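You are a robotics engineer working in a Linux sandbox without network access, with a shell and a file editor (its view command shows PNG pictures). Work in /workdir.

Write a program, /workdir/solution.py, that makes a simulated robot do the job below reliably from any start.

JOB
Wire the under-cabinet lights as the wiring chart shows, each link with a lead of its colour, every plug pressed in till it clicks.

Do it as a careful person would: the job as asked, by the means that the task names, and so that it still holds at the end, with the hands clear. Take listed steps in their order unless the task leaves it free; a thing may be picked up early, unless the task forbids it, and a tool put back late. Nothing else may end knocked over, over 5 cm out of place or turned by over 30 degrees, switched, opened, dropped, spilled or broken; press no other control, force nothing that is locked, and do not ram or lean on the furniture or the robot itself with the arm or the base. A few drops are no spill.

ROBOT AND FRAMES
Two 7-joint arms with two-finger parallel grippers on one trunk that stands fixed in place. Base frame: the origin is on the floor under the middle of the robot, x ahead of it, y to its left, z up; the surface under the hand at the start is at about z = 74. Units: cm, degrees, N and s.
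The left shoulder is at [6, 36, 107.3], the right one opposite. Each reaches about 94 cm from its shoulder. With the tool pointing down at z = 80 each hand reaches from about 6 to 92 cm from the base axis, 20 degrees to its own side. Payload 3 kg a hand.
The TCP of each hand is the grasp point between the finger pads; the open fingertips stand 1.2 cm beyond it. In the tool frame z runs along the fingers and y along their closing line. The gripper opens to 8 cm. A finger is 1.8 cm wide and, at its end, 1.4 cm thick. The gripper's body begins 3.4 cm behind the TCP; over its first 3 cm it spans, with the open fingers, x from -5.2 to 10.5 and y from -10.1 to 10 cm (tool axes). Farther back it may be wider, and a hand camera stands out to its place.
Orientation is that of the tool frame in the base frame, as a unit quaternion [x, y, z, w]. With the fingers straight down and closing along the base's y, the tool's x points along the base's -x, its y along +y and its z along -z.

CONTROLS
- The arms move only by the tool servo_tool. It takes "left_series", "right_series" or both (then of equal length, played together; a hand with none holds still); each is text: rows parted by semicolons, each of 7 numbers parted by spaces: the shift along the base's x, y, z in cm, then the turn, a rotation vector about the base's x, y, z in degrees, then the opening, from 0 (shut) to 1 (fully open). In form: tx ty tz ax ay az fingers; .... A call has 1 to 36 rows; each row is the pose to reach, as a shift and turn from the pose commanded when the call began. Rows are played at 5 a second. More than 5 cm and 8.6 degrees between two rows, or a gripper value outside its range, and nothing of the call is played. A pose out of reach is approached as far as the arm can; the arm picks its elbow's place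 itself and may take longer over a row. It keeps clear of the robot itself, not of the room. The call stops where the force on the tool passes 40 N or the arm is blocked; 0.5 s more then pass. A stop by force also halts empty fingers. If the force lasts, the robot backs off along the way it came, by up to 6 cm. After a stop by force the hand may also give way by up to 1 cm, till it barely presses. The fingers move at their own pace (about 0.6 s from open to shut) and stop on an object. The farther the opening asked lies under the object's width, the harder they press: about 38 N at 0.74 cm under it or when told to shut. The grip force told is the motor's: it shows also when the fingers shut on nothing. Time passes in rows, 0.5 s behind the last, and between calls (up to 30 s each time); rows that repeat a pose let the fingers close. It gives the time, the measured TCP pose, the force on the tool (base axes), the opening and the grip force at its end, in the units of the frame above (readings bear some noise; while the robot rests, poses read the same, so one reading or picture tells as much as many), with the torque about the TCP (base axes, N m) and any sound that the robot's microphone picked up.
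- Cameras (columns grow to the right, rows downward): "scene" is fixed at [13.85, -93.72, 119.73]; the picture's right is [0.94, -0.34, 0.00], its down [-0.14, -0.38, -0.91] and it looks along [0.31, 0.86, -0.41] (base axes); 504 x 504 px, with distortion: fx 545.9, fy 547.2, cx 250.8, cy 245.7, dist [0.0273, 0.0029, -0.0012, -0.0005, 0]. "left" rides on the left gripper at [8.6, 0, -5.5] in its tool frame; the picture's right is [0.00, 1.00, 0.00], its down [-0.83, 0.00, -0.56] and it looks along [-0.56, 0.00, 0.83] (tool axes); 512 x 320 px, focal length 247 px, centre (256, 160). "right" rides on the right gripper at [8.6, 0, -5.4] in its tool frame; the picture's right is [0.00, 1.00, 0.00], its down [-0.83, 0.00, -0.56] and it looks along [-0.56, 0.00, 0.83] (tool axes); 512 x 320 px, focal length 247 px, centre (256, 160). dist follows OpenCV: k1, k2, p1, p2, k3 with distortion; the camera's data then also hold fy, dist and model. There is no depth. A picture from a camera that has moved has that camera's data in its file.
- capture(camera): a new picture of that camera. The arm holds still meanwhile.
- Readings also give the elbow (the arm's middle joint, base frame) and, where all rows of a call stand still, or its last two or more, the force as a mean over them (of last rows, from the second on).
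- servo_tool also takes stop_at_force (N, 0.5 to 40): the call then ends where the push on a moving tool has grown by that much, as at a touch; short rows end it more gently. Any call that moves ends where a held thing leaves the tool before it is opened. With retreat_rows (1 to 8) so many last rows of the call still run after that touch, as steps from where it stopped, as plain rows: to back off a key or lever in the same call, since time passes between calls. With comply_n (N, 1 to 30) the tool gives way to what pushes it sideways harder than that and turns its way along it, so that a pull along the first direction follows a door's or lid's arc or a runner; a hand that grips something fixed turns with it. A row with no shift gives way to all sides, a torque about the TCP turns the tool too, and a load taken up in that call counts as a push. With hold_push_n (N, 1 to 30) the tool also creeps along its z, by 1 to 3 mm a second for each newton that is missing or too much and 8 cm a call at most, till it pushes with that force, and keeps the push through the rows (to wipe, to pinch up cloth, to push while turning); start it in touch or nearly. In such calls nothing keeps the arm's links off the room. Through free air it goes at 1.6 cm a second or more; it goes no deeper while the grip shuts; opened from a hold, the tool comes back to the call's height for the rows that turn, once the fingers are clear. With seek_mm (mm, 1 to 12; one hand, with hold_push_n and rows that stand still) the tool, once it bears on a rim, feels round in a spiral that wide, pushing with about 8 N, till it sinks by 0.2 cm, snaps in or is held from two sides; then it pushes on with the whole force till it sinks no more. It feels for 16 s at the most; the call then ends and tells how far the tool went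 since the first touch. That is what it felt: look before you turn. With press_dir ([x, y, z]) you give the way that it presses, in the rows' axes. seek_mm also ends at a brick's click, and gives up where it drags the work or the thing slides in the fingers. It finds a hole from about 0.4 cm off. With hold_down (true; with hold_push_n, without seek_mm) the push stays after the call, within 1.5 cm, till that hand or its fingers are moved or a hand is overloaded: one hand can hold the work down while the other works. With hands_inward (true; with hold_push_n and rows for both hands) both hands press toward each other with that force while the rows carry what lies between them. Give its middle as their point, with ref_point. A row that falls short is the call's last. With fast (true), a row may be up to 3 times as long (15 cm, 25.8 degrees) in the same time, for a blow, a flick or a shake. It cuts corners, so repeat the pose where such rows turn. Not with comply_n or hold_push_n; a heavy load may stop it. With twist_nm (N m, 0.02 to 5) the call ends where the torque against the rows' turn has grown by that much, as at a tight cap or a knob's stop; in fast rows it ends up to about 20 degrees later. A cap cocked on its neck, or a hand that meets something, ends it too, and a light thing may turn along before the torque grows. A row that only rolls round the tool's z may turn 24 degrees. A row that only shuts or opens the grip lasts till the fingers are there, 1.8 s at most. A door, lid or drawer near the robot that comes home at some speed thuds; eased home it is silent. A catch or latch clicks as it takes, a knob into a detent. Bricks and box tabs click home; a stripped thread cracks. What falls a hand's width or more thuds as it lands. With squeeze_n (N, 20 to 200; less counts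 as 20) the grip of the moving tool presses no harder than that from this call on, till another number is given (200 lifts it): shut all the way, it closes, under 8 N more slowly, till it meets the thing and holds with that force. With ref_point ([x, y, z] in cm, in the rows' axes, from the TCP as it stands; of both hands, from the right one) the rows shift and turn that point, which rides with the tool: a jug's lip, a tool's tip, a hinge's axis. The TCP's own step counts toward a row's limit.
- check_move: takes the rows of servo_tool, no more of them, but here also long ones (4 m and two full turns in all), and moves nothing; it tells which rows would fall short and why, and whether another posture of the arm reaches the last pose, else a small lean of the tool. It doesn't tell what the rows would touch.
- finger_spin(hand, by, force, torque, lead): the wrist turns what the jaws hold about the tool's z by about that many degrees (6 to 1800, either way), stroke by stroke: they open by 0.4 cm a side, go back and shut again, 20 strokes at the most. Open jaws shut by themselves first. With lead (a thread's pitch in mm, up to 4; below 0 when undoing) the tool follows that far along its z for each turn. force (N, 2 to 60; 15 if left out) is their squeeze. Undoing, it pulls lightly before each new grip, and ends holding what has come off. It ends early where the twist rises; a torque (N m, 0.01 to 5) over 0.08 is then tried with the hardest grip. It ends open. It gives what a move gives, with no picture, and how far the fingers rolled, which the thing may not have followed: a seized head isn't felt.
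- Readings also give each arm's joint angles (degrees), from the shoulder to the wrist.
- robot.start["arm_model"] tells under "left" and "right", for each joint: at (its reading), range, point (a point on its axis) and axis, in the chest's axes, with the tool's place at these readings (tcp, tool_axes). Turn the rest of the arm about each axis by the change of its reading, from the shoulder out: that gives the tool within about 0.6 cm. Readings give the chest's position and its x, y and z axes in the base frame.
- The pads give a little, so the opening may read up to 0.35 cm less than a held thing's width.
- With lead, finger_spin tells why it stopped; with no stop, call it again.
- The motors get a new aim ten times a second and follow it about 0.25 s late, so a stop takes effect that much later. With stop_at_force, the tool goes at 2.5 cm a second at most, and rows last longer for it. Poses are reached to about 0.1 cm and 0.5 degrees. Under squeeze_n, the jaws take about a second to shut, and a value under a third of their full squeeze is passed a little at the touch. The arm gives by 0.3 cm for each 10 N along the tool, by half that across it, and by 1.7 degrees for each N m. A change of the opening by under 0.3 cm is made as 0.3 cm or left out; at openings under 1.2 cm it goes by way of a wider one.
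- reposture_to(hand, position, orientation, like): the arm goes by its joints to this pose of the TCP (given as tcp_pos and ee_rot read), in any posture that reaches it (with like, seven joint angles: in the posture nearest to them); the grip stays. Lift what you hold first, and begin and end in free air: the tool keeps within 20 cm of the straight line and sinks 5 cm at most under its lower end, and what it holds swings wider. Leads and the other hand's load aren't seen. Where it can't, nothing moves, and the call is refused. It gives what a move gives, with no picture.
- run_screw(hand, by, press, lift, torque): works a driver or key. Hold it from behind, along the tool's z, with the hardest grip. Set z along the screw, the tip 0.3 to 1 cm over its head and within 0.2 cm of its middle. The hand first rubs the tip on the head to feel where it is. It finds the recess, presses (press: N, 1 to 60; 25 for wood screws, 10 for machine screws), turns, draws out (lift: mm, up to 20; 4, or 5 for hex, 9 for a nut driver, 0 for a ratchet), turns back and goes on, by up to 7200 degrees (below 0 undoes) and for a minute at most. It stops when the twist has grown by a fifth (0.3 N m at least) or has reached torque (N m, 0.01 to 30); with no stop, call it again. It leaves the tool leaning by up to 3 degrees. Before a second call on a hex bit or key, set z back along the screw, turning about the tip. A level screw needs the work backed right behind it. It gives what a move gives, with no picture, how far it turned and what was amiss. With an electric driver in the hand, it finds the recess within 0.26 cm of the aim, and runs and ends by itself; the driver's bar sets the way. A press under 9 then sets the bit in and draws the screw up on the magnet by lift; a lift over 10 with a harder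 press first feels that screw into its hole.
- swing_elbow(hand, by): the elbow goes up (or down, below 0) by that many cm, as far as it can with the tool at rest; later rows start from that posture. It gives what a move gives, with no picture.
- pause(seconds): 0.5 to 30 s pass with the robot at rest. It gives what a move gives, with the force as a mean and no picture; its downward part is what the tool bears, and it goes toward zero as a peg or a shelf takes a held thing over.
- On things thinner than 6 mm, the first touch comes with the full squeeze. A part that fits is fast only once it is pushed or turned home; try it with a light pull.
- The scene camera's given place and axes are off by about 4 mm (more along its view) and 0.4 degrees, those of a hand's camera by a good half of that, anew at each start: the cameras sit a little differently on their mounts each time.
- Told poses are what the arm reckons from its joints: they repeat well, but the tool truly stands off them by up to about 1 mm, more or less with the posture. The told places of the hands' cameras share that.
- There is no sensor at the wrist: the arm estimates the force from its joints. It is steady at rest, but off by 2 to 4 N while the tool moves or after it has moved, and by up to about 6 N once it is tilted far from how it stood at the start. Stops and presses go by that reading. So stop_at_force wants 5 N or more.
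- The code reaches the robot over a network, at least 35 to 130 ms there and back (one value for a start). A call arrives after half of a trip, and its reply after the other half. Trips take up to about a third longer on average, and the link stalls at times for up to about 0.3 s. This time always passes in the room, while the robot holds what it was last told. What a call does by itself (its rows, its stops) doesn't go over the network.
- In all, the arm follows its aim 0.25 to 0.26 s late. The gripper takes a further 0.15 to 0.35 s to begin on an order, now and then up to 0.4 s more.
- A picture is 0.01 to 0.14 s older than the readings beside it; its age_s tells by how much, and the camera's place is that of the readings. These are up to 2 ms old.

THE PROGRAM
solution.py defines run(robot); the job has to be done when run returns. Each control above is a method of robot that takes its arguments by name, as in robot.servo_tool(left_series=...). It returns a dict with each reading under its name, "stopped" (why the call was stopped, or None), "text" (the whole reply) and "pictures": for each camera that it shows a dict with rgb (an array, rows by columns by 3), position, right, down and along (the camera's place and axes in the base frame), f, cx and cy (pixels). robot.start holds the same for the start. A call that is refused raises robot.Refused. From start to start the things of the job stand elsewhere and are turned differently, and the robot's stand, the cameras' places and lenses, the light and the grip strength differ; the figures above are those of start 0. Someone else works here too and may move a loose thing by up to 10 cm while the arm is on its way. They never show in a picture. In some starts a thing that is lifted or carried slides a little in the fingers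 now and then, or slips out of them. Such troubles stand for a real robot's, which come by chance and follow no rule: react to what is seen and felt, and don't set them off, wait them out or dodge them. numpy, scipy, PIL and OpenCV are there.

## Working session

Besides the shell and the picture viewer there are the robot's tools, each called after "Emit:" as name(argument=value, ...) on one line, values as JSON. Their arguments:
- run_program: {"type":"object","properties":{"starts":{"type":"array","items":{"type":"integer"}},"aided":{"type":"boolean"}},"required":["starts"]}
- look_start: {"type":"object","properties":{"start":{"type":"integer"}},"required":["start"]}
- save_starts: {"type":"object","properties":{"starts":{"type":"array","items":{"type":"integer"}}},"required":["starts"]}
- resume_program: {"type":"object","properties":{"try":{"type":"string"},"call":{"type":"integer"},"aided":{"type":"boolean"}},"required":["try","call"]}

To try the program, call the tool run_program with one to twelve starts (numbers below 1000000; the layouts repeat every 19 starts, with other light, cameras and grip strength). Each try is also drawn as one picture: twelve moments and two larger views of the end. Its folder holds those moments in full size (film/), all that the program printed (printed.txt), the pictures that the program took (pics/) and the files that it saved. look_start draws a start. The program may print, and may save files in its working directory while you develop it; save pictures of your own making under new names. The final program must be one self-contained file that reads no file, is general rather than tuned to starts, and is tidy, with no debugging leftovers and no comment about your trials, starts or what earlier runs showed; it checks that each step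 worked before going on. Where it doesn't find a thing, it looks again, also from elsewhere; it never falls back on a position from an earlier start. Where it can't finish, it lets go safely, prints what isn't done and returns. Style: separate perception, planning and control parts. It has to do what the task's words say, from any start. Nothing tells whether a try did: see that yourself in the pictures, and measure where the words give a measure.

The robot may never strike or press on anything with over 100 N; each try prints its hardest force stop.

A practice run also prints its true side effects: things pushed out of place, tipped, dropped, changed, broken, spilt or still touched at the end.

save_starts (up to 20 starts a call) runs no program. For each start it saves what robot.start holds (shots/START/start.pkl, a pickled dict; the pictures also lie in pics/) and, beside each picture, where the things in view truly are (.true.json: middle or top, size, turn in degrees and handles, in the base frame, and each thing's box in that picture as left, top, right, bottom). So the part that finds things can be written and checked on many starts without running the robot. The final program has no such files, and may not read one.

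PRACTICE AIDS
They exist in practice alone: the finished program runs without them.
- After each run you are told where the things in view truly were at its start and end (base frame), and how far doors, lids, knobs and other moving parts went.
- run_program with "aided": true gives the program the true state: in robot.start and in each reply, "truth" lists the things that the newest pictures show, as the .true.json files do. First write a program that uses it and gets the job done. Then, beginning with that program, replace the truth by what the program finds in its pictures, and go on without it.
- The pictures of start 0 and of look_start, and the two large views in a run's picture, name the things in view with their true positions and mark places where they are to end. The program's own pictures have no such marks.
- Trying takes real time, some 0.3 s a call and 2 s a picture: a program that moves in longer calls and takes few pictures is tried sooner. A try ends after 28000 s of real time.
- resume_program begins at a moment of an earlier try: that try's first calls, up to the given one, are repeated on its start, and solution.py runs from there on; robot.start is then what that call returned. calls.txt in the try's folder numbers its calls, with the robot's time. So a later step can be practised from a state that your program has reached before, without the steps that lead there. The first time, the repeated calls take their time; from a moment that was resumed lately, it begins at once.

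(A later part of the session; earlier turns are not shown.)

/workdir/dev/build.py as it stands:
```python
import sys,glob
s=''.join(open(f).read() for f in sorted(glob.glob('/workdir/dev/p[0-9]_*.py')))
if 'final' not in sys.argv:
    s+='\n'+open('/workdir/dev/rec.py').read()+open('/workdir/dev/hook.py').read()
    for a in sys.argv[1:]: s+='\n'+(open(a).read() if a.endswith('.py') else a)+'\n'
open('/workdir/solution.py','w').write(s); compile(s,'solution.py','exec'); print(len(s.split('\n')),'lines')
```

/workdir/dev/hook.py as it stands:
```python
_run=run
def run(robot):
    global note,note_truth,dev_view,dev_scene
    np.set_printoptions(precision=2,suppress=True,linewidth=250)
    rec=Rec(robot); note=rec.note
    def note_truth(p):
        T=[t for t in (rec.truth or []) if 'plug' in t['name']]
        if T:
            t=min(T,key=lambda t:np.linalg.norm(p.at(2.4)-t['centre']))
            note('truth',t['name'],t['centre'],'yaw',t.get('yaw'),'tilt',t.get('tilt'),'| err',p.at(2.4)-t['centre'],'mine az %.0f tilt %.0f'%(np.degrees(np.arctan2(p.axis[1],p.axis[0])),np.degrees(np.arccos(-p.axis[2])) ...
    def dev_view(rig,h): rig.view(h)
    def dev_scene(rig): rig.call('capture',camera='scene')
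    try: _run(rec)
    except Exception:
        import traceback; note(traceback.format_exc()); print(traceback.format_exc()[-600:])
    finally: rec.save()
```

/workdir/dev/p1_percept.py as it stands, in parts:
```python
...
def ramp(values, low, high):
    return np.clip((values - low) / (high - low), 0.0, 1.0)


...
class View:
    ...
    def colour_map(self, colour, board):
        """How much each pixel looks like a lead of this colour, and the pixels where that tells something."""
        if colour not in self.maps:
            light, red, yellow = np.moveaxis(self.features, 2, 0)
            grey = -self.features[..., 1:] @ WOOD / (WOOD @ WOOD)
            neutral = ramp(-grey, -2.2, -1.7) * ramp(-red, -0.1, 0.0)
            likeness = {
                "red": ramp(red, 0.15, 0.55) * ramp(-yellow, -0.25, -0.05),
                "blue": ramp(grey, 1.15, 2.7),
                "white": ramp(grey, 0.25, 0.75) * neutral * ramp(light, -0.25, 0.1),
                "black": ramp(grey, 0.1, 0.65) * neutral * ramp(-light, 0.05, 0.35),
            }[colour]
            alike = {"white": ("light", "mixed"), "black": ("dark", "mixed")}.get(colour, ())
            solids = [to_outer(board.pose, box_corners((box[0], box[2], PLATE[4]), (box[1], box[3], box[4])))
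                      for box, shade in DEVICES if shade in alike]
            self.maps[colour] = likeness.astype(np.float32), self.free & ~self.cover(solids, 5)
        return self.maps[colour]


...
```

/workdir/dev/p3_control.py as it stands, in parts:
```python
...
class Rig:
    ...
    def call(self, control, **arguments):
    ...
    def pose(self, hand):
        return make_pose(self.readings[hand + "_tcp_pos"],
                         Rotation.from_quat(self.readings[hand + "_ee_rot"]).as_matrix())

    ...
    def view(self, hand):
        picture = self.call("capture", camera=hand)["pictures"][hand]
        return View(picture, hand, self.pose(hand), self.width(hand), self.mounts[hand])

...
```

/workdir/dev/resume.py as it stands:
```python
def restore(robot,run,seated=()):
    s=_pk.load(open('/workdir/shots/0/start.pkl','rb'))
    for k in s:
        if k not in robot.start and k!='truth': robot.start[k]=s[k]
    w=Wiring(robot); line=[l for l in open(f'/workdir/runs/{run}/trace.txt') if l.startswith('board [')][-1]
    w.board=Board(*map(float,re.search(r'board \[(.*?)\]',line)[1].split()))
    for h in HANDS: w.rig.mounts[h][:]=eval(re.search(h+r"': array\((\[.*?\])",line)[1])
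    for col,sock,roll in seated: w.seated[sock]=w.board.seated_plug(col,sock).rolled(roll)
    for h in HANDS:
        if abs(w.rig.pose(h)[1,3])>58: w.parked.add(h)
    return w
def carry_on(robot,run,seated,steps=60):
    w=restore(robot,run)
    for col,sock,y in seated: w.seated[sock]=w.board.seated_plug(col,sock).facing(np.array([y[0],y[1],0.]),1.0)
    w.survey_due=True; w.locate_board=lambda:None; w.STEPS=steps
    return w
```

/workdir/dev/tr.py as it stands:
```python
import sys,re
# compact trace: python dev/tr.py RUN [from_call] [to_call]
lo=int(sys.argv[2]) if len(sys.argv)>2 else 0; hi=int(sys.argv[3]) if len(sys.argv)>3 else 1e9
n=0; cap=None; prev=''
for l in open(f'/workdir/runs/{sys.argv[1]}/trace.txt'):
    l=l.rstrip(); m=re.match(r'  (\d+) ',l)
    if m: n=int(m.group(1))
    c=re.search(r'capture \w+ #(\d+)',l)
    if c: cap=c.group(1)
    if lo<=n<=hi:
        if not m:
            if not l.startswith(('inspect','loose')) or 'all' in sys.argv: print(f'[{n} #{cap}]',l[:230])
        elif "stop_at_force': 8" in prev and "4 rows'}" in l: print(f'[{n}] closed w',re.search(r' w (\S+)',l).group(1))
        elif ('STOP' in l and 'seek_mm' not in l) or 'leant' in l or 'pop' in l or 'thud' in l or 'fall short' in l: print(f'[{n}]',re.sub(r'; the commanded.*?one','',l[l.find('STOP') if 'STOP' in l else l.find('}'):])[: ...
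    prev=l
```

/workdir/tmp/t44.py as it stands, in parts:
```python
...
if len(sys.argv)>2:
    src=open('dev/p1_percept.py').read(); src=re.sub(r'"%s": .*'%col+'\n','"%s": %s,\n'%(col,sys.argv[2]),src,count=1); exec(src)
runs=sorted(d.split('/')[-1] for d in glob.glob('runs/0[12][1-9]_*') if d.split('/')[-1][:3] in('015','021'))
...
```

```bash
cd /workdir && python - <<'E'
p='dev/p1_percept.py'; s=open(p).read()
old='"black": ramp(grey, 0.1, 0.65) * neutral * ramp(-light, 0.05, 0.35),'
assert old in s
s=s.replace(old,'"black": neutral * np.maximum(ramp(grey, 0.2, 0.7) * ramp(-light, -0.2, 0.1), ramp(-light, 0.6, 1.0)),')
open(p,'w').write(s)
E
python dev/tr.py 021_start79 | cut -c1-200 | head -90
```

```text
[30 #9] board [64.99  1.03 74.01 -0.09] 22 23 {'left': array([ 0.08,  0.08,  0.25, -0.08,  0.14, -0.04]), 'right': array([-0.22, -0.  ,  0.4 , -0.04, -0.02, -0.13])}
[30 #9] ===== ('white', 'hub 2', 'range IN') 0
[33] } left hand would fall short: row 10, 11, 12 (row 10: joint 7 at its end (1 is at the shoulder); short by 0.1 cm and 18.0 degrees; another posture of the arm reaches the 
[35 #9] transfer left 2.16 slant 40 offset 0.93 droll 180 grasp z [ 0.7   0.32 -0.64] end z [ 0.32 -0.56 -0.77] 67 goal y [-0.87 -0.5   0.  ]
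[37 #10] hover [-0.09 -0.26  0.  ] [ 0.01 -0.02  0.  ] 0.99 0.99 1.0
[37 #10] truth white barrel plug [59.7, -10.9, 74.6] yaw -67.0 tilt 90 | err [-0.08  0.03  0.06] mine az 23 tilt 90
[38 #10]     near [59.7, -10.9, 74.6] yaw -67.0 tilt 90 in tool [-1.51  0.14  3.87]
[39 #10]     near [58.0, -6.8, 74.6] yaw -67.0 tilt 90 in tool [-0.25 -4.47  1.23]
[39 #10]     near [59.7, -10.9, 74.6] yaw -67.0 tilt 90 in tool [-0.27 -0.03  1.24]
[40 #10]     near [58.0, -6.8, 74.6] yaw -67.0 tilt 90 in tool [-0.24 -4.46  1.21]
[40 #10]     near [59.7, -10.9, 74.7] yaw -67.0 tilt 90 in tool [-0.19 -0.03  1.15]
[41 #10]     near [59.7, -10.9, 76.7] yaw -67.0 tilt 90 in tool [-0.22  0.01  1.15]
[42 #10]     near [68.9, -1.5, 82.6] yaw 29.0 tilt 1 in tool [-0.27 -0.    1.23]
[43 #11]     near [68.9, -1.5, 82.6] yaw 29.0 tilt 1 in tool [-0.27 -0.    1.23]
[44 #11]     near [68.9, -1.5, 79.9] yaw 29.0 tilt 2 in tool [-0.24  0.03  1.14]
[44 #11] seek 0.0 [ 0.   -0.06 -2.78] turned 1.6 w 1.22 True True
[45 #11]     near [68.9, -1.5, 79.9] yaw 29.0 tilt 2 in tool [-0.24  0.03  1.14]
[47 #11] ===== ('white', 'hub 2', 'range IN') 0
[57 #15] free [([-2.9, -7.3, 1.7], [-0.53, 0.57, -0.63], -37, 0.99), ([-5.7, 5.4, 0.8], [1.0, 0.07, 0.0], 2, 0.99), ([-6.0, 9.8, 0.8], [1.0, 0.05, 0.03], -5, 0.95), ([-6.3, 6.1, 9.1], [0.76, -0.25, 0.
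[57 #15] truth white barrel plug [62.2, -6.3, 75.6] yaw 64.0 tilt 49 | err [-0.03  0.02  0.19] mine az 133 tilt 51
[61 #15] transfer right 2.36 slant 34 offset 0.93 droll 180 grasp z [-0.    0.5  -0.87] end z [ 0.56  0.   -0.83] 35 goal y [-0. -1.  0.]
[63 #16] hover [-0.02  0.02  0.01] [ 0.01 -0.01 -0.02] 0.99 0.99 1.0
[63 #16] truth white barrel plug [62.2, -6.3, 75.6] yaw 64.0 tilt 49 | err [-0.05  0.04  0.2 ] mine az 133 tilt 50
[64 #16]     near [62.2, -6.3, 75.6] yaw 64.0 tilt 49 in tool [-1.84 -0.12  3.95]
[65 #16]     near [62.5, -6.1, 75.5] yaw 65.0 tilt 53 in tool [-0.72  0.06  1.44]
[66 #16]     near [62.5, -6.2, 75.5] yaw 67.0 tilt 56 in tool [-0.76 -0.03  1.41]
[67 #16]     near [62.5, -6.2, 77.5] yaw 67.0 tilt 56 in tool [-0.72  0.03  1.4 ]
[68 #16]     near [77.2, -5.9, 82.0] yaw 88.0 tilt 7 in tool [-0.68  0.02  1.41]
[69 #17]     near [77.2, -5.9, 82.0] yaw 88.0 tilt 7 in tool [-0.68  0.02  1.41]
[70 #17]     near [76.9, -6.0, 79.2] yaw 88.0 tilt 1 in tool [-0.7   0.01  1.36]
[70 #17] seek 0.0 [-0.36 -0.08 -2.98] turned 5.5 w 1.22 True True
[71 #17]     near [76.9, -6.0, 79.2] yaw 88.0 tilt 1 in tool [-0.6   0.04  1.3 ]
[72 #17]     near [68.8, -1.7, 79.9] yaw 29.0 tilt 3 in tool [2.27 4.16 0.81]
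[73 #17] ===== ('white', 'hub 1', 'sink IN') 0
[75] } right hand would fall short: row 9, 10, 11, 12 (row 9: joint 3, 7 at its end (1 is at the shoulder); short by 0.3 cm and 85.0 degrees; another posture of the arm reache
[78 #17] transfer left 2.52 slant 40 offset 0.93 droll 180 grasp z [ 0.76  0.06 -0.64] end z [ 0.32 -0.56 -0.77] 105 goal y [-0.87 -0.5   0.  ]
[80 #18] hover [ 0.08 -0.14  0.  ] [ 0.   -0.02  0.  ] 0.99 0.99 1.0
[80 #18] truth white barrel plug [59.3, 6.4, 74.6] yaw -87.0 tilt 90 | err [-0.05  0.03  0.06] mine az 3 tilt 90
[81 #18]     near [59.3, 6.4, 74.6] yaw -87.0 tilt 90 in tool [-1.51  0.08  3.9 ]
[82 #18]     near [59.1, 10.9, 74.6] yaw -87.0 tilt 90 in tool [-0.23 -4.47  1.18]
[82 #18]     near [59.3, 6.4, 74.6] yaw -87.0 tilt 90 in tool [-0.26  0.04  1.15]
[83 #18]     near [59.1, 10.9, 74.6] yaw -87.0 tilt 90 in tool [-0.3  -4.45  1.28]
[83 #18]     near [59.3, 6.4, 74.7] yaw -87.0 tilt 90 in tool [-0.27  0.05  1.17]
[84 #18]     near [59.3, 6.4, 76.6] yaw -87.0 tilt 90 in tool [-0.32  0.07  1.23]
[85 #18]     near [62.9, 2.6, 86.7] yaw 29.0 tilt 1 in tool [-0.24 -0.01  1.28]
[86 #18]     near [68.9, 2.5, 82.6] yaw 30.0 tilt 1 in tool [-0.29 -0.02  1.25]
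[87 #19]     near [68.9, 2.6, 82.5] yaw 30.0 tilt 1 in tool [-0.16  0.03  1.27]
[88 #19]     near [68.9, 2.7, 79.9] yaw 30.0 tilt 2 in tool [-0.31  0.07  1.19]
[88 #19] seek 0.0 [-0.08  0.16 -2.8 ] turned 2.7 w 1.22 True True
[89 #19]     near [68.9, 2.6, 79.9] yaw 30.0 tilt 2 in tool [-0.37  0.03  1.25]
[91 #19] ===== ('white', 'hub 1', 'sink IN') 0
[101 #23] free [([-3.6, -3.2, 1.7], [-0.59, 0.53, -0.61], 56, 0.99), ([3.5, 1.7, 6.8], [-0.43, -0.01, 0.9], -35, 0.57), ([-0.6, 4.7, 10.9], [0.25, 0.11, -0.96], -19, 0.56)]
[101 #23] truth white barrel plug [61.5, -2.3, 75.6] yaw 70.0 tilt 51 | err [-0.06  0.1   0.14] mine az 138 tilt 52
[105 #23] transfer right 2.35 slant 34 offset 0.93 droll 90 grasp z [-0.07  0.48 -0.87] end z [ 0.55 -0.1  -0.83] 27 goal y [-0.98  0.17  0.  ]
[107 #24] hover [-0.02  0.02  0.01] [ 0. -0. -0.] 0.99 0.99 1.0
[107 #24] truth white barrel plug [61.5, -2.3, 75.6] yaw 70.0 tilt 51 | err [-0.08  0.12  0.15] mine az 138 tilt 52
[108 #24]     near [61.5, -2.3, 75.6] yaw 70.0 tilt 51 in tool [-1.96 -0.12  3.75]
[109 #24]     near [61.8, -2.1, 75.5] yaw 67.0 tilt 57 in tool [-0.75  0.07  1.33]
[110 #24]     near [61.8, -2.1, 75.5] yaw 73.0 tilt 58 in tool [-0.75  0.06  1.35]
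[111 #24]     near [61.8, -2.1, 77.5] yaw 73.0 tilt 58 in tool [-0.76 -0.02  1.36]
[112 #24]     near [77.3, 8.0, 82.0] yaw 84.0 tilt 7 in tool [-0.79  0.07  1.35]
[113 #25]     near [77.3, 7.9, 82.0] yaw 84.0 tilt 7 in tool [-0.8  -0.02  1.36]
[114 #25]     near [77.0, 8.0, 79.6] yaw 82.0 tilt 2 in tool [-0.82  0.05  1.28]
[114 #25] seek 0.0 [-0.3  0.  -2.5] turned 1.2 w 1.22 True False
[115 #25]     near [77.0, 8.0, 79.6] yaw 82.0 tilt 2 in tool [-0.81  0.05  1.31]
[116 #25]     near [77.0, 8.0, 79.6] yaw 82.0 tilt 2 in tool [-0.25  0.02  1.31]
[117 #25]     near [77.0, 7.9, 79.6] yaw 81.0 tilt 2 in tool [-0.27 -0.05  1.33]
[118] STOP stopped in row 21 (right hand): the force on the tool changed by as much as was asked; the commanded pose now lies on the row's line, as far along as the tool got
[118 #25]     near [76.9, 8.0, 79.5] yaw 79.0 tilt 2 in tool [-0.2  -0.09  1.28]
[118 #25] regrip 0.15 [ 0.13  0.08 -2.25] [-0.03, 0.24, -0.19] False
[119 #25]     near [76.9, 8.1, 79.5] yaw 79.0 tilt 3 in tool [-0.18  0.01  1.28]
[120 #25]     near [76.9, 8.1, 79.5] yaw 79.0 tilt 3 in tool [ 0.04 -0.01  1.13]
[121 #25]     near [76.9, 8.0, 79.5] yaw 79.0 tilt 2 in tool [ 0.03 -0.06  1.14]
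[122] STOP stopped in row 19 (right hand): the force on the tool changed by as much as was asked; the commanded pose now lies on the row's line, as far along as the tool got
[122 #25]     near [76.9, 8.1, 79.5] yaw 79.0 tilt 2 in tool [0.04 0.01 1.06]
[122 #25] regrip 0.35 [ 0.44  0.02 -2.28] [-0.15, 0.02, -0.17] False
[123 #25]     near [76.9, 8.1, 79.5] yaw 79.0 tilt 3 in tool [0.05 0.01 1.07]
[124 #25]     near [76.9, 8.1, 79.5] yaw 79.0 tilt 3 in tool [-0.19 -0.01  1.3 ]
[125 #25]     near [76.8, 8.0, 79.5] yaw 79.0 tilt 2 in tool [-0.13 -0.09  1.25]
[126] STOP stopped in row 20 (right hand): the force on the tool changed by as much as was asked; the commanded pose now lies on the row's line, as far along as the tool got
[126 #25]     near [76.8, 8.1, 79.4] yaw 79.0 tilt 3 in tool [-0.1  -0.01  1.27]
[126 #25] regrip 0.0 [ 0.12  0.08 -2.29] [-0.12, -0.03, -0.21] False
[127 #25]     near [61.3, -1.9, 85.9] yaw 71.0 tilt 50 in tool [-0.16 -0.06  1.3 ]
[128 #25]     near [61.2, -2.1, 77.6] yaw 71.0 tilt 49 in tool [-0.18 -0.06  1.28]
[129 #25]     near [61.3, -2.1, 75.7] yaw 71.0 tilt 49 in tool [-0.21 -0.    1.25]
[130 #25]     near [64.2, -2.4, 75.5] yaw 68.0 tilt 54 in tool [-3.07  0.53  1.08]
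[132 #25] SETBACK the plug does not go home
[133 #26] ===== ('white', 'hub 1', 'sink IN') 1
[143 #30] free [([-0.8, -3.3, 1.4], [-0.2, 0.79, -0.58], 24, 0.99)]
[143 #30] truth white barrel plug [64.2, -2.4, 75.5] yaw 68.0 tilt 54 | err [-0.02  0.03  0.01] mine az 104 tilt 55
```

```bash
cd /workdir && grep -v "^    near" runs/021_start79/trace.txt | sed -n '/^  11[2-9] /,/^  131 /p' | head -32 | cut -c1-420; python dev/tr.py 021_start79 130 560 | grep -v near | cut -c1-200 | head -70
```

```text
  112 servo_tool {'right_series': '20 rows'} t=239/372 [75.9, 8.17, 82.68] w 1.22 F [0.9, 0.2, 1.3] q [67, 76, -51, 67, 35, 32, 40] 
  113 capture right #25
  114 servo_tool {'right_series': '3 rows', 'hold_push_n': 25, 'seek_mm': 6, 'press_dir': [0, 0, -1]} t=247/394 [75.6, 8.17, 80.18] w 1.22 F [3.8, -0.4, 0.8] q [66, 78, -50, 67, 34, 29, 40] STOP stopped in row 3 (right hand): it sank and bears again, or is held from two sides; the commanded pose is now the measured one the right tool went since the first touch: [-0.3, 0.07, -0.46]
seek 0.0 [-0.3  0.  -2.5] turned 1.2 w 1.22 True False
  115 servo_tool {'right_series': '4 rows'} t=248/398 [75.6, 8.17, 80.21] w 2.21 F [2.6, -0.9, 1.9] q [66, 78, -50, 67, 34, 30, 40] 
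  116 servo_tool {'right_series': '2 rows'} t=249/401 [76.07, 8.14, 80.54] w 2.21 F [0.9, -1.3, 0.8] q [66, 78, -50, 65, 34, 31, 41] 
  117 servo_tool {'right_series': '4 rows'} t=251/405 [76.05, 8.12, 80.55] w 1.22 F [0.4, -1.9, 0.8] q [66, 78, -50, 66, 34, 31, 41] 
  118 servo_tool {'right_series': '28 rows', 'stop_at_force': 34} t=256/422 [76.03, 8.25, 80.43] w 1.25 F [-2.3, -3.4, 3.3] q [66, 78, -50, 65, 33, 31, 42] STOP stopped in row 21 (right hand): the force on the tool changed by as much as was asked; the commanded pose now lies on the row's line, as far along as the tool got
regrip 0.15 [ 0.13  0.08 -2.25] [-0.03, 0.24, -0.19] False
  119 servo_tool {'right_series': '4 rows'} t=258/429 [76.03, 8.25, 80.44] w 2.24 F [2.4, -0.8, 0.3] q [66, 78, -50, 65, 33, 31, 42] 
  120 servo_tool {'right_series': '1 rows'} t=259/431 [76.31, 8.21, 80.46] w 2.24 F [3.3, -0.3, -0.3] q [64, 78, -49, 64, 33, 31, 41] 
  121 servo_tool {'right_series': '4 rows'} t=260/437 [76.31, 8.16, 80.46] w 1.25 F [3.1, -1.3, -0.8] q [64, 78, -49, 64, 33, 32, 41] 
  122 servo_tool {'right_series': '27 rows', 'stop_at_force': 34} t=265/452 [76.34, 8.19, 80.4] w 1.25 F [-2.9, -4.4, 2.6] q [64, 78, -49, 64, 32, 32, 42] STOP stopped in row 19 (right hand): the force on the tool changed by as much as was asked; the commanded pose now lies on the row's line, as far along as the tool got
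regrip 0.35 [ 0.44  0.02 -2.28] [-0.15, 0.02, -0.17] False
  123 servo_tool {'right_series': '4 rows'} t=267/457 [76.34, 8.19, 80.41] w 2.24 F [1.2, -0.2, -0.5] q [65, 78, -49, 64, 32, 32, 43] 
  124 servo_tool {'right_series': '2 rows'} t=268/460 [76.03, 8.25, 80.47] w 2.24 F [0.9, -0.2, -0.5] q [65, 77, -48, 65, 32, 31, 41] 
  125 servo_tool {'right_series': '4 rows'} t=270/466 [76.02, 8.22, 80.47] w 1.22 F [0.2, -1.8, -0.9] q [65, 77, -48, 65, 32, 31, 41] 
  126 servo_tool {'right_series': '28 rows', 'stop_at_force': 34} t=274/479 [76.02, 8.25, 80.39] w 1.25 F [-4.0, -4.5, 2.1] q [65, 77, -49, 65, 32, 31, 42] STOP stopped in row 20 (right hand): the force on the tool changed by as much as was asked; the commanded pose now lies on the row's line, as far along as the tool got
regrip 0.0 [ 0.12  0.08 -2.29] [-0.12, -0.03, -0.21] False
  127 servo_tool {'right_series': '36 rows'} t=282/502 [61.27, -2.45, 87.09] w 1.22 F [2.7, 0.9, 1.3] q [49, 33, -25, 108, 61, 49, 0] 
  128 servo_tool {'right_series': '9 rows'} t=284/509 [61.13, -2.62, 78.78] w 1.22 F [2.6, -0.9, 0.8] q [47, 43, -22, 105, 68, 44, -7] 
  129 servo_tool {'right_series': '4 rows', 'stop_at_force': 8} t=286/513 [61.18, -2.65, 76.84] w 1.22 F [2.8, -2.2, 3.0] q [46, 45, -20, 104, 70, 43, -8] 
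  130 servo_tool {'right_series': '4 rows'} t=287/515 [61.18, -2.65, 76.81] w 2.24 F [2.7, -2.2, 3.1] q [46, 45, -20, 104, 70, 43, -8] 
  131 servo_tool {'right_series': '5 rows', 'stop_at_force': 12} t=290/518 [58.78, -4.48, 82.04] w 2.24 F [3.1, -0.1, -0.7] q [50, 35, -24, 114, 67, 44, -8] 
[132 #25] SETBACK the plug does not go home
[133 #26] ===== ('white', 'hub 1', 'sink IN') 1
[143 #30] free [([-0.8, -3.3, 1.4], [-0.2, 0.79, -0.58], 24, 0.99)]
[143 #30] truth white barrel plug [64.2, -2.4, 75.5] yaw 68.0 tilt 54 | err [-0.02  0.03  0.01] mine az 104 tilt 55
[143 #30] RESEAT [-0.87 -0.5   0.  ]
[147 #30] transfer left 1.4 slant 42 offset 0.93 droll 180 grasp z [ 0.47 -0.47 -0.74] end z [ 0.33 -0.58 -0.74] 66 goal y [-0.87 -0.5   0.  ]
[152] } t=335/569 [68.2, 3.39, 82.48] w 1.22 F [1.4, 2.3, -0.5] q [77, 60, -55, 105, 120, 40, -96]  heard: pop
[155 #31] seek 0.0 [-0.06  0.1  -2.87] turned 2.5 w 1.22 True True
[177 #37] ===== ('white', 'hub 1', 'sink IN') 2
[188 #41] free [([-0.9, -1.7, 1.6], [-0.26, 0.75, -0.6], 32, 0.99), ([0.2, -4.4, 9.6], [-0.68, -0.33, -0.65], 1, 0.72), ([1.7, 1.5, 10.9], [-0.67, -0.1, 0.74], 16, 0.54)]
[188 #41] truth white barrel plug [64.2, -0.7, 75.6] yaw 66.0 tilt 53 | err [-0.08 -0.05  0.09] mine az 109 tilt 53
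[188 #41] RESEAT [-0.87 -0.5   0.  ]
[191 #41] transfer left 1.39 slant 50 offset 0.93 droll 180 grasp z [ 0.38 -0.66 -0.64] end z [ 0.38 -0.66 -0.64] 63 goal y [-0.87 -0.5   0.  ]
[196] } t=420/697 [68.33, 3.46, 82.54] w 1.22 F [2.5, 2.1, 1.2] q [-108, -58, 126, 107, 126, 55, -115]  heard: pop
[199 #42] seek 0.0 [-0.02  0.14 -2.77] turned 2.4 w 1.22 True True
[221 #48] ===== ('white', 'hub 1', 'sink IN') 3
[232 #52] free [([-0.9, -1.7, 1.6], [-0.24, 0.77, -0.59], 30, 0.99)]
[232 #52] truth white barrel plug [64.2, -0.8, 75.5] yaw 66.0 tilt 54 | err [-0.06  0.06  0.14] mine az 107 tilt 54
[232 #52] RESEAT [-0.87 -0.5   0.  ]
[235 #52] transfer left 1.49 slant 50 offset 0.93 droll 180 grasp z [ 0.54 -0.54 -0.64] end z [ 0.38 -0.66 -0.64] 63 goal y [-0.87 -0.5   0.  ]
[240] } t=505/838 [68.19, 3.31, 82.52] w 1.25 F [0.0, 2.5, -0.8] q [-102, -60, 125, 107, 134, 43, -106]  heard: pop
[243 #53] seek 0.0 [-0.05  0.22 -2.33] turned 2.6 w 1.22 True False
[248] STOP stopped in row 19 (left hand): the force on the tool changed by as much as was asked; the commanded pose now lies on the row's line, as far along as the tool got hea
[248 #53] regrip 0.15 [ 0.09 -0.13 -2.57] [-0.08, -0.04, 0.06] True
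[270 #59] ===== ('white', 'hub 1', 'sink IN') 4
[281 #63] free [([-0.9, -1.7, 1.6], [-0.27, 0.74, -0.61], 33, 0.99), ([1.4, 1.7, 11.1], [-0.66, -0.18, 0.73], 15, 0.51)]
[281 #63] truth white barrel plug [64.2, -0.7, 75.6] yaw 66.0 tilt 52 | err [-0.07 -0.01  0.09] mine az 110 tilt 52
[281 #63] RESEAT [-0.87 -0.5   0.  ]
[285 #63] transfer right 2.16 slant 34 offset 0.55 droll 150 grasp z [ 0.48 -0.28 -0.83] end z [ 0.43 -0.36 -0.83] 64 goal y [-0.94 -0.34  0.  ]
[290] } t=614/1018 [68.42, 2.84, 82.46] w 1.68 F [1.4, 0.5, -2.4] q [60, 52, -30, 91, -19, 32, 88]  heard: pop
[293 #64] seek 0.0 [ 0.08  0.08 -2.47] turned 2.3 w 1.65 True False
[297] STOP stopped in row 19 (right hand): the force on the tool changed by as much as was asked; the commanded pose now lies on the row's line, as far along as the tool got he
[297 #64] regrip 0.15 [ 0.17 -0.13 -2.66] [0.03, -0.19, 0.15] True
[318 #70] ===== ('white', 'hub 1', 'sink IN') 5
[329 #74] free [([-0.8, -2.3, 1.6], [-0.21, 0.79, -0.57], 28, 0.99), ([1.9, 1.6, 10.6], [-0.76, -0.11, 0.64], 8, 0.53)]
[329 #74] truth white barrel plug [64.2, -1.3, 75.5] yaw 67.0 tilt 54 | err [-0.04 -0.04  0.13] mine az 105 tilt 55
[329 #74] RESEAT [-0.94 -0.34  0.  ]
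[333 #74] transfer right 1.93 slant 50 offset 0.55 droll 150 grasp z [ 0.59 -0.49 -0.64] end z [ 0.59 -0.49 -0.64] 65 goal y [-0.94 -0.34  0.  ]
[338] } t=706/1169 [68.44, 3.12, 82.56] w 1.22 F [0.0, 0.6, -2.5] q [86, 80, -64, 85, 20, 41, 83]  heard: pop
[341 #75] seek 0.0 [-0.02  0.01 -2.73] turned 1.5 w 1.22 True True
[362 #81] ===== ('red', 'dimmer OUT', 'hub IN') 0
[382 #85] transfer right 1.76 slant 40 offset 0.93 droll 0 grasp z [ 0.72 -0.27 -0.64] end z [ 0.32  0.56 -0.77] 63 goal y [-0.87  0.5   0.  ]
[384 #86] hover [0.34 0.03 0.  ] [0.03 0.09 0.  ] 0.99 0.99 1.0
[384 #86] truth red barrel plug [54.2, 22.7, 74.6] yaw -105.0 tilt 90 | err [-0.09 -0.03  0.06] mine az -15 tilt 90
[391 #87] seek 0.0 [ 0.09 -0.03 -2.75] turned 1.9 w 1.22 True True
[394 #87] ===== ('red', 'dimmer OUT', 'hub IN') 0
[405 #91] free [([-3.7, 18.5, 1.6], [-0.61, -0.51, -0.6], 24, 0.99)]
[405 #91] truth red barrel plug [61.4, 19.5, 75.6] yaw 112.0 tilt 52 | err [-0.02  0.12  0.1 ] mine az -140 tilt 53
[408 #91] transfer left 1.23 slant 50 offset 0.93 droll 180 grasp z [ 0.13 -0.3  -0.94] end z [ 0.77  0.   -0.64] 44 goal y [-0. -1.  0.]
[410 #92] hover [ 0.    0.01 -0.03] [-0.  0.  0.] 0.99 0.99 1.0
[410 #92] truth red barrel plug [61.4, 19.5, 75.6] yaw 112.0 tilt 52 | err [-0.02  0.13  0.07] mine az -140 tilt 53
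[417 #93] seek 0.0 [-0.13 -0.08 -2.75] turned 1.3 w 1.22 True True
[420 #93] ===== ('black', 'driver OUT', 'dimmer IN') 0
[422 #93] transfer left 3.57 slant -65 offset -0.93 droll 0 grasp z [ 0.41 -0.11 -0.91] end z [ 0.69 -0.58 -0.42] 20 goal y [-0.64 -0.77  0.  ]
[424 #94] hover [-0.03 -0.04  0.  ] [-0.   -0.01  0.  ] 0.97 0.97 1.0
[424 #94] truth black barrel plug [47.5, 29.5, 74.6] yaw -105.0 tilt 90 | err [0.01 0.07 0.06] mine az -15 tilt 90
[432 #95] seek 0.0 [ 0.    0.25 -2.68] turned 3.7 w 1.22 True True
[435 #95] ===== ('black', 'driver OUT', 'dimmer IN') 0
[445 #99] free [([-0.8, 21.8, 2.0], [-0.4, 0.41, -0.82], -34, 0.98), ([9.8, 15.3, 2.5], [-0.5, 0.75, 0.44], 34, 0.74)]
[445 #99] truth black barrel plug [64.3, 22.8, 75.9] yaw 77.0 tilt 38 | err [-0.03 -0.    0.17] mine az 134 tilt 35
[449 #99] transfer right 2.42 slant -72 offset -0.93 droll 0 grasp z [ 0.71  0.03 -0.71] end z [ 0.95  0.   -0.31] 48 goal y [ 0. -1.  0.]
[451 #100] hover [ 0.03 -0.01  0.01] [ 0.01  0.   -0.01] 0.98 0.95 1.0
[451 #100] truth black barrel plug [64.3, 22.8, 75.9] yaw 77.0 tilt 38 | err [ 0.   -0.01  0.18] mine az 133 tilt 34
[458 #101] seek 0.0 [ 0.02  0.12 -2.78] turned 2.0 w 1.22 True True
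[461 #101] ===== ('blue', 'corner IN', 'range OUT') 0
[463] } right hand would fall short: row 10, 11, 12 (row 10: joint 7 at its end (1 is at the shoulder); short by 0.8 cm and 124.0 degrees; another posture of the arm reaches th
[465] } right hand would fall short: row 9, 10, 11, 12 (row 9: joint 7 at its end (1 is at the shoulder); short by 0.9 cm and 146.0 degrees; another posture of the arm reaches 
[467] } right hand would fall short: row 9, 10, 11, 12 (row 9: joint 7 at its end (1 is at the shoulder); short by 0.9 cm and 142.0 degrees; another posture of the arm reaches 
[469 #101] transfer right 3.71 slant -65 offset -0.93 droll 0 grasp z [ 0.37  0.21 -0.91] end z [ 0.69 -0.58 -0.42] 65 goal y [-0.64 -0.77  0.  ]
[471 #102] hover [-0.2 -0.2  0. ] [-0.02  0.03  0.  ] 0.93 0.93 1.0
```

```bash
cd /workdir && python dev/tr.py 021_start79 560 1200 | cut -c1-200 | tail -42; tail -c 1800 runs/021_start79/printed.txt; ls runs/021_start79
```

```text
[560 #117]     near [68.8, -6.0, 80.3] yaw 140.0 tilt 4 in tool [-0.1   0.02  1.21]
[561 #117]     near [69.0, -1.6, 79.9] yaw 28.0 tilt 2 in tool [ 0.98 -2.53  4.17]
[561 #117]     near [68.8, -6.0, 80.3] yaw 140.0 tilt 4 in tool [-0.51  0.14  0.98]
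[562 #117]     near [68.8, -5.9, 80.3] yaw 139.0 tilt 4 in tool [-0.49  0.02  1.06]
[563] STOP stopped in row 17 (right hand): the force on the tool changed by as much as was asked; the commanded pose now lies on the row's line, as far along as the tool got he
[563 #117]     near [69.0, -1.6, 79.9] yaw 28.0 tilt 2 in tool [ 1.29 -2.65  3.88]
[563 #117]     near [68.8, -5.9, 79.9] yaw 139.0 tilt 3 in tool [-0.49 -0.01  0.98]
[563 #117] regrip 0.15 [ 0.24  0.05 -2.44] [-0.1, -0.06, 0.06] True
[564 #117]     near [69.0, -1.6, 79.9] yaw 28.0 tilt 2 in tool [ 1.3  -2.66  3.87]
[564 #117]     near [68.8, -5.9, 79.9] yaw 139.0 tilt 3 in tool [-0.48 -0.01  0.98]
[566 #117] ===== ('white', 'hub 3', 'nook IN') 0
[576 #121] free [([-2.5, -0.8, 1.6], [-0.65, -0.42, -0.64], 21, 0.95)]
[576 #121] truth white barrel plug [62.6, 0.1, 75.6] yaw 101.0 tilt 51 | err [-0.03  0.17  0.05] mine az -147 tilt 50
[580 #121] transfer left 0.58 slant 50 offset 0.93 droll 180 grasp z [ 0.12 -0.25 -0.96] end z [ 0.77  0.   -0.64] 61 goal y [-0. -1.  0.]
[582 #122] hover [-0.02 -0.04  0.04] [ 0. -0. -0.] 0.95 0.99 1.0
[582 #122] truth white barrel plug [62.6, 0.1, 75.6] yaw 101.0 tilt 51 | err [-0.05  0.14  0.09] mine az -147 tilt 50
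[583 #122]     near [62.6, 0.1, 75.6] yaw 101.0 tilt 51 in tool [-1.15 -0.11  4.19]
[584 #122]     near [62.6, 0.1, 75.6] yaw 101.0 tilt 51 in tool [-0.06 -0.13  1.26]
[585 #122]     near [62.5, 0.2, 75.6] yaw 110.0 tilt 51 in tool [-0.   -0.01  1.22]
[586 #122]     near [62.5, 0.3, 77.7] yaw 110.0 tilt 51 in tool [0.01 0.05 1.17]
[587 #122]     near [68.8, -14.2, 82.0] yaw 92.0 tilt 1 in tool [-0.08  0.02  1.19]
[588 #123]     near [68.8, -14.2, 81.9] yaw 92.0 tilt 1 in tool [-0.01  0.02  1.26]
[589 #123]     near [68.8, -14.2, 79.3] yaw 92.0 tilt 2 in tool [-0.1   0.01  1.14]
[589 #123] seek 0.0 [ 0.01  0.01 -2.78] turned 2.1 w 1.22 True True
[590 #123]     near [68.8, -14.2, 79.3] yaw 92.0 tilt 2 in tool [-0.1   0.01  1.14]
calls.txt
film
film.png
log.pkl
pics
printed.txt
solution.py
trace.txt
```

```bash
cd /workdir && python dev/tr.py 021_start79 480 552 | cut -c1-200 | tail -52
```

```text
[482 #103] ===== ('blue', 'corner IN', 'range OUT') 0
[492 #107] free [([-2.6, -34.3, 1.6], [-0.67, 0.14, -0.72], 10, 0.89)]
[492 #107] truth white barrel plug [51.9, -27.6, 74.6] yaw -93.0 tilt 90 | err [10.47 -5.7   1.07] mine az 168 tilt 44
[495 #107] transfer right 1.27 slant 42 offset 0.93 droll 180 grasp z [-0.02  0.07 -1.  ] end z [ 0.43  0.51 -0.74] 39 goal y [ 0.77 -0.64  0.  ]
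[497 #108] hover [ 0.01 -0.   -0.01] [ 0.01 -0.   -0.01] 0.88 0.85 1.0
[497 #108] truth white barrel plug [51.9, -27.6, 74.6] yaw -93.0 tilt 90 | err [10.48 -5.71  1.06] mine az 168 tilt 43
[500] closed w 1.22
[504 #109] seek 0.0 [ 0.03 -0.28 -2.8 ] turned 4.4 w 1.22 True False
[508] STOP stopped in row 17 (right hand): the force on the tool changed by as much as was asked; the commanded pose now lies on the row's line, as far along as the tool got he
[508 #109] regrip 0.15 [ 0.2  -0.01 -2.15] [0.31, 0.24, 0.43] True
[511 #109] ===== ('white', 'hub 1', 'sink IN') 6
[522 #113] free [([0.1, -1.1, 3.6], [-0.32, 0.42, -0.85], 37, 0.91)]
[522 #113] truth white barrel plug [65.2, -0.1, 77.5] yaw 81.0 tilt 31 | err [-0.07  0.04  0.19] mine az 127 tilt 32
[525 #113] transfer left 4.62 slant 28 offset 0.93 droll 90 grasp z [ 0.16  0.41 -0.9 ] end z [ 0.47  0.   -0.88] 17 goal y [-1.  0.  0.]
[527 #114] hover [-0.  0.  0.] [ 0.01 -0.   -0.  ] 0.91 0.93 1.0
[527 #114] truth white barrel plug [65.2, -0.1, 77.5] yaw 81.0 tilt 31 | err [-0.08  0.04  0.19] mine az 127 tilt 31
[528 #114]     near [65.2, -0.1, 77.5] yaw 81.0 tilt 31 in tool [-2.05 -0.1   3.81]
[529 #114]     near [65.1, -0.1, 77.5] yaw 81.0 tilt 32 in tool [-0.43 -0.16  1.22]
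[529 #114]     near [69.0, -1.6, 79.9] yaw 28.0 tilt 3 in tool [-4.77 -0.28 -0.87]
[530 #114]     near [65.0, 0.1, 77.6] yaw 89.0 tilt 34 in tool [-0.31  0.03  1.19]
[530 #114]     near [69.0, -1.6, 79.9] yaw 28.0 tilt 3 in tool [-4.76 -0.3  -0.88]
[531 #114]     near [65.0, 0.1, 79.6] yaw 89.0 tilt 34 in tool [-0.28 -0.    1.19]
[531 #114]     near [69.0, -1.6, 79.9] yaw 28.0 tilt 3 in tool [-4.47 -1.19  0.92]
[532 #114]     near [76.7, 8.0, 81.8] yaw 92.0 tilt 4 in tool [-0.31  0.01  1.15]
[533 #115]     near [76.7, 8.0, 81.8] yaw 92.0 tilt 4 in tool [-0.31  0.01  1.15]
[534 #115]     near [77.0, 8.0, 79.5] yaw 90.0 tilt 2 in tool [-0.35 -0.03  1.1 ]
[534 #115] seek 0.0 [ 0.25  0.04 -2.4 ] turned 2.9 w 1.22 True False
[535 #115]     near [76.9, 8.1, 79.5] yaw 90.0 tilt 3 in tool [-0.26  0.07  1.05]
[536 #115]     near [76.9, 8.1, 79.5] yaw 90.0 tilt 3 in tool [-0.25  0.13  1.31]
[537 #115]     near [76.9, 8.0, 79.5] yaw 90.0 tilt 1 in tool [-0.24 -0.06  1.3 ]
[538] STOP stopped in row 21 (left hand): the force on the tool changed by as much as was asked; the commanded pose now lies on the row's line, as far along as the tool got hea
[538 #115]     near [76.9, 8.0, 79.7] yaw 90.0 tilt 0 in tool [-0.31  0.02  1.07]
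[538 #115] regrip 0.15 [ 0.22 -0.02 -2.18] [-0.18, -0.16, -0.05] True
[539 #115]     near [76.9, 8.0, 79.7] yaw 90.0 tilt 0 in tool [-0.3   0.02  1.08]
[540 #115]     near [68.9, 6.8, 79.8] yaw 92.0 tilt 1 in tool [ 3.35 -1.29  2.07]
[541 #115] ===== ('white', 'hub 3', 'nook IN') 0
[543] } left hand would fall short: row 9, 10, 11, 12 (row 9: joint 7 at its end (1 is at the shoulder); short by 0.6 cm and 61.0 degrees; another posture of the arm reaches th
[546 #115] transfer right 2.64 slant -58 offset -0.93 droll 180 grasp z [ 0.53 -0.05 -0.85] end z [ 0.55  0.65 -0.53] 87 goal y [-0.77  0.64  0.  ]
[548 #116] hover [-0.45 -0.12  0.  ] [0.   0.01 0.  ] 0.86 0.86 1.0
[548 #116] truth white barrel plug [52.1, -23.2, 74.6] yaw -95.0 tilt 90 | err [-0.15  0.17  0.06] mine az -5 tilt 90
[549 #116]     near [52.1, -23.2, 74.6] yaw -95.0 tilt 90 in tool [ 0.58 -0.23  4.23]
[550 #116]     near [52.1, -23.2, 74.6] yaw -95.0 tilt 90 in tool [-0.14 -0.17  1.23]
[550 #116]     near [51.9, -27.6, 74.6] yaw -93.0 tilt 90 in tool [-0.29 -4.57  1.32]
[551 #116]     near [52.1, -23.0, 74.7] yaw -95.0 tilt 90 in tool [-0.18  0.03  1.15]
[551 #116]     near [51.9, -27.6, 74.6] yaw -93.0 tilt 90 in tool [-0.27 -4.57  1.36]
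[552 #116]     near [52.1, -23.0, 76.7] yaw -95.0 tilt 90 in tool [-0.18  0.01  1.16]
```

```bash
cd /workdir && grep -E "^  (508|53[4-9]|540) " runs/021_start79/trace.txt | cut -c1-520; grep -h "heard" runs/021_*/trace.txt | sed 's/.*heard/heard/' | cut -c1-40 | sed 's/ the .*//' | sort | uniq -c; grep -h "^regrip" runs/021_*/trace.txt | wc -l;  for r in runs/021_*; do grep -B3 "^regrip" $r/trace.txt | grep -E "^regrip|near" | awk '/near/{l=$0} /^regrip/{print "'${r: -2}'", $0, l}' | cut -c1-170; done
```

```text
  508 servo_tool {'right_series': '30 rows', 'stop_at_force': 34} t=1071/1711 [76.44, -32.56, 80.52] w 1.22 F [0.3, -2.1, 3.5] q [-50, 66, 51, 105, -26, 9, -53] STOP stopped in row 17 (right hand): the force on the tool changed by as much as was asked; the commanded pose now lies on the row's line, as far along as the tool got heard: snap
  534 servo_tool {'left_series': '3 rows', 'hold_push_n': 25, 'seek_mm': 6, 'press_dir': [0, 0, -1]} t=1125/1798 [76.14, 8.04, 80.27] w 1.22 F [0.2, 0.8, 3.7] q [-114, -70, 130, 89, 73, 24, -14] STOP stopped in row 3 (left hand): it sank and bears again, or is held from two sides; the commanded pose is now the measured one the left tool went since the first touch: [0.28, 0.02, -0.76]
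  535 servo_tool {'left_series': '4 rows'} t=1127/1802 [76.14, 8.04, 80.27] w 2.24 F [0.8, 1.0, 3.1] q [-114, -70, 130, 89, 73, 24, -14] 
  536 servo_tool {'left_series': '2 rows'} t=1128/1805 [76.07, 7.97, 80.54] w 2.24 F [0.2, 2.3, 1.0] q [-113, -70, 128, 88, 70, 28, -12] 
  537 servo_tool {'left_series': '4 rows'} t=1130/1810 [76.08, 8.06, 80.54] w 1.22 F [0.6, 3.5, 1.5] q [-113, -70, 128, 88, 70, 28, -12] 
  538 servo_tool {'left_series': '28 rows', 'stop_at_force': 34} t=1134/1826 [76.11, 7.98, 80.49] w 1.22 F [-2.3, 3.5, 5.9] q [-113, -70, 128, 88, 71, 27, -12] STOP stopped in row 21 (left hand): the force on the tool changed by as much as was asked; the commanded pose now lies on the row's line, as far along as the tool got heard: snap
  539 servo_tool {'left_series': '4 rows'} t=1137/1831 [76.12, 7.98, 80.5] w 2.24 F [-0.8, 1.1, 1.5] q [-113, -70, 128, 88, 71, 27, -12] 
  540 servo_tool {'left_series': '5 rows', 'stop_at_force': 12} t=1140/1839 [70.9, 8.1, 83.19] w 2.24 F [1.8, 2.8, 2.3] q [-105, -61, 127, 102, 73, 25, -17] 
     19 heard: pop
    162 heard: snap
26
76 regrip 0.15 [ 0.08 -0.06 -2.58] [0.11, -0.25, 0.19] True     near [62.0, -16.0, 79.3] yaw 90.0 tilt 4 in tool [-0.2   0.04  1.24]
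76 regrip 0.15 [ 0.19  0.1  -2.45] [0.04, 0.04, 0.01] True     near [62.0, -16.0, 79.3] yaw 90.0 tilt 4 in tool [-0.2   0.04  1.24]
79 regrip 0.15 [ 0.13  0.08 -2.25] [-0.03, 0.24, -0.19] False     near [76.9, 8.0, 79.5] yaw 79.0 tilt 2 in tool [-0.2  -0.09  1.28]
79 regrip 0.35 [ 0.44  0.02 -2.28] [-0.15, 0.02, -0.17] False     near [76.9, 8.1, 79.5] yaw 79.0 tilt 2 in tool [0.04 0.01 1.06]
79 regrip 0.0 [ 0.12  0.08 -2.29] [-0.12, -0.03, -0.21] False     near [76.8, 8.1, 79.4] yaw 79.0 tilt 3 in tool [-0.1  -0.01  1.27]
79 regrip 0.15 [ 0.09 -0.13 -2.57] [-0.08, -0.04, 0.06] True     near [68.9, 2.7, 79.9] yaw 29.0 tilt 4 in tool [0.08 0.02 1.13]
79 regrip 0.15 [ 0.17 -0.13 -2.66] [0.03, -0.19, 0.15] True     near [68.9, -1.6, 79.9] yaw 29.0 tilt 0 in tool [-2.2  -3.25  2.37]
79 regrip 0.15 [ 0.2  -0.01 -2.15] [0.31, 0.24, 0.43] True     near [68.9, -1.6, 79.9] yaw 29.0 tilt 0 in tool [-2.2  -3.25  2.37]
79 regrip 0.15 [ 0.22 -0.02 -2.18] [-0.18, -0.16, -0.05] True     near [76.9, 8.0, 79.7] yaw 90.0 tilt 0 in tool [-0.31  0.02  1.07]
79 regrip 0.15 [ 0.24  0.05 -2.44] [-0.1, -0.06, 0.06] True     near [68.8, -5.9, 79.9] yaw 139.0 tilt 3 in tool [-0.49 -0.01  0.98]
80 regrip 0.15 [ 0.18 -0.04 -2.2 ] [-0.09, -0.13, 0.15] False     near [76.9, 3.1, 79.5] yaw 80.0 tilt 2 in tool [-0.05  0.02  1.3 ]
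80 regrip 0.35 [ 0.33 -0.08 -2.22] [-0.17, 0.12, 0.21] False     near [76.9, 3.1, 79.5] yaw 79.0 tilt 2 in tool [0.06 0.03 1.19]
80 regrip 0.0 [-0.01  0.02 -2.13] [-0.07, -0.22, 0.04] True     near [76.8, 3.1, 79.4] yaw 79.0 tilt 3 in tool [-0.04 -0.03  1.49]
80 regrip 0.15 [ 0.17  0.28 -2.58] [-0.12, 0.05, 0.13] True     near [68.9, 9.6, 79.9] yaw 151.0 tilt 2 in tool [ 0.11 -0.01  0.94]
80 regrip 0.15 [ 0.14  0.14 -2.59] [-0.08, 0.32, 0.16] True     near [68.9, 9.6, 79.9] yaw 151.0 tilt 2 in tool [ 0.11 -0.01  0.94]
84 regrip 0.15 [ 0.1   0.05 -2.19] [0.29, 0.1, 0.2] True     near [61.9, 13.1, 79.4] yaw 79.0 tilt 3 in tool [ 0.04 -0.03  1.48]
85 regrip 0.15 [ 0.03 -0.19 -2.46] [-0.28, -0.06, 0.02] True     near [53.9, 3.5, 79.9] yaw 38.0 tilt 3 in tool [-0.37  0.    1.14]
86 regrip 0.15 [ 0.17 -0.02 -2.31] [-0.08, -0.22, -0.01] True     near [77.0, 8.0, 79.3] yaw 81.0 tilt 3 in tool [-0.1  -0.04  1.4 ]
90 regrip 0.15 [ 0.11  0.01 -2.53] [-0.17, -0.07, 0.01] True     near [53.9, -15.8, 79.8] yaw 140.0 tilt 1 in tool [-0.38 -0.05  1.2 ]
90 regrip 0.15 [ 0.2   0.17 -2.51] [0.28, 0.34, 0.17] True     near [53.9, 18.5, 80.2] yaw 140.0 tilt 1 in tool [0.09 0.04 1.31]
91 regrip 0.15 [ 0.23 -0.04 -2.42] [0.03, -0.12, 0.1] True     near [71.8, -1.0, 79.3] yaw 89.0 tilt 4 in tool [0.04 0.03 1.08]
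91 regrip 0.15 [ 0.22  0.11 -2.25] [-0.14, -0.13, -0.12] True     near [71.9, 13.0, 79.4] yaw 80.0 tilt 1 in tool [ 0.05 -0.12  1.35]
91 regrip 0.15 [ 0.07  0.36 -2.54] [0.12, 0.43, -0.08] True     near [63.9, 19.7, 79.8] yaw 150.0 tilt 0 in tool [ 0.12 -0.03  1.16]
92 regrip 0.15 [ 0.13  0.02 -2.65] [-0.11, 0.14, 0.09] True     near [71.9, 3.0, 79.2] yaw 80.0 tilt 1 in tool [-0.03  0.    1.23]
92 regrip 0.15 [ 0.15 -0.03 -2.47] [-0.24, 0.18, 0.02] True     near [63.8, -19.3, 79.3] yaw 101.0 tilt 3 in tool [0.33 0.01 1.12]
93 regrip 0.15 [ 0.21  0.15 -3.3 ] [0.51, -0.34, -0.04] True 
```

```bash
cd /workdir && cat > tmp/e22.py <<'E'
def _run(robot):
    w=restore(robot,'021_start79'); rig=w.rig; h='right'; rig.opening[h]=0.0
    z0=rig.pose(h)[2,3]
    for k in range(16):
        o=rig.call('servo_tool',right_series=';'.join(['0 0 -0.18 0 0 0 0']*4))
        print(k, round(-0.18*(k+1),2), 'z',round(o['right_tcp_pos'][2]-z0,2),'F',o['right_contact_force'],'M',o['right_wrist_torque'],'zaxis',rig.pose(h)[:3,2].round(3),o['stopped'],rig.sounds,[t['centre'] for t in o.get('truth',[]) if 'plug' in t['name'] and t['centre'][0]>75 and t['centre'][1]>5])
        if o['stopped'] or rig.sounds: break
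    rig.call('capture',camera='scene'); rig.view(h)
E
python dev/build.py dev/resume.py tmp/e22.py
```

```text
1699 lines
```

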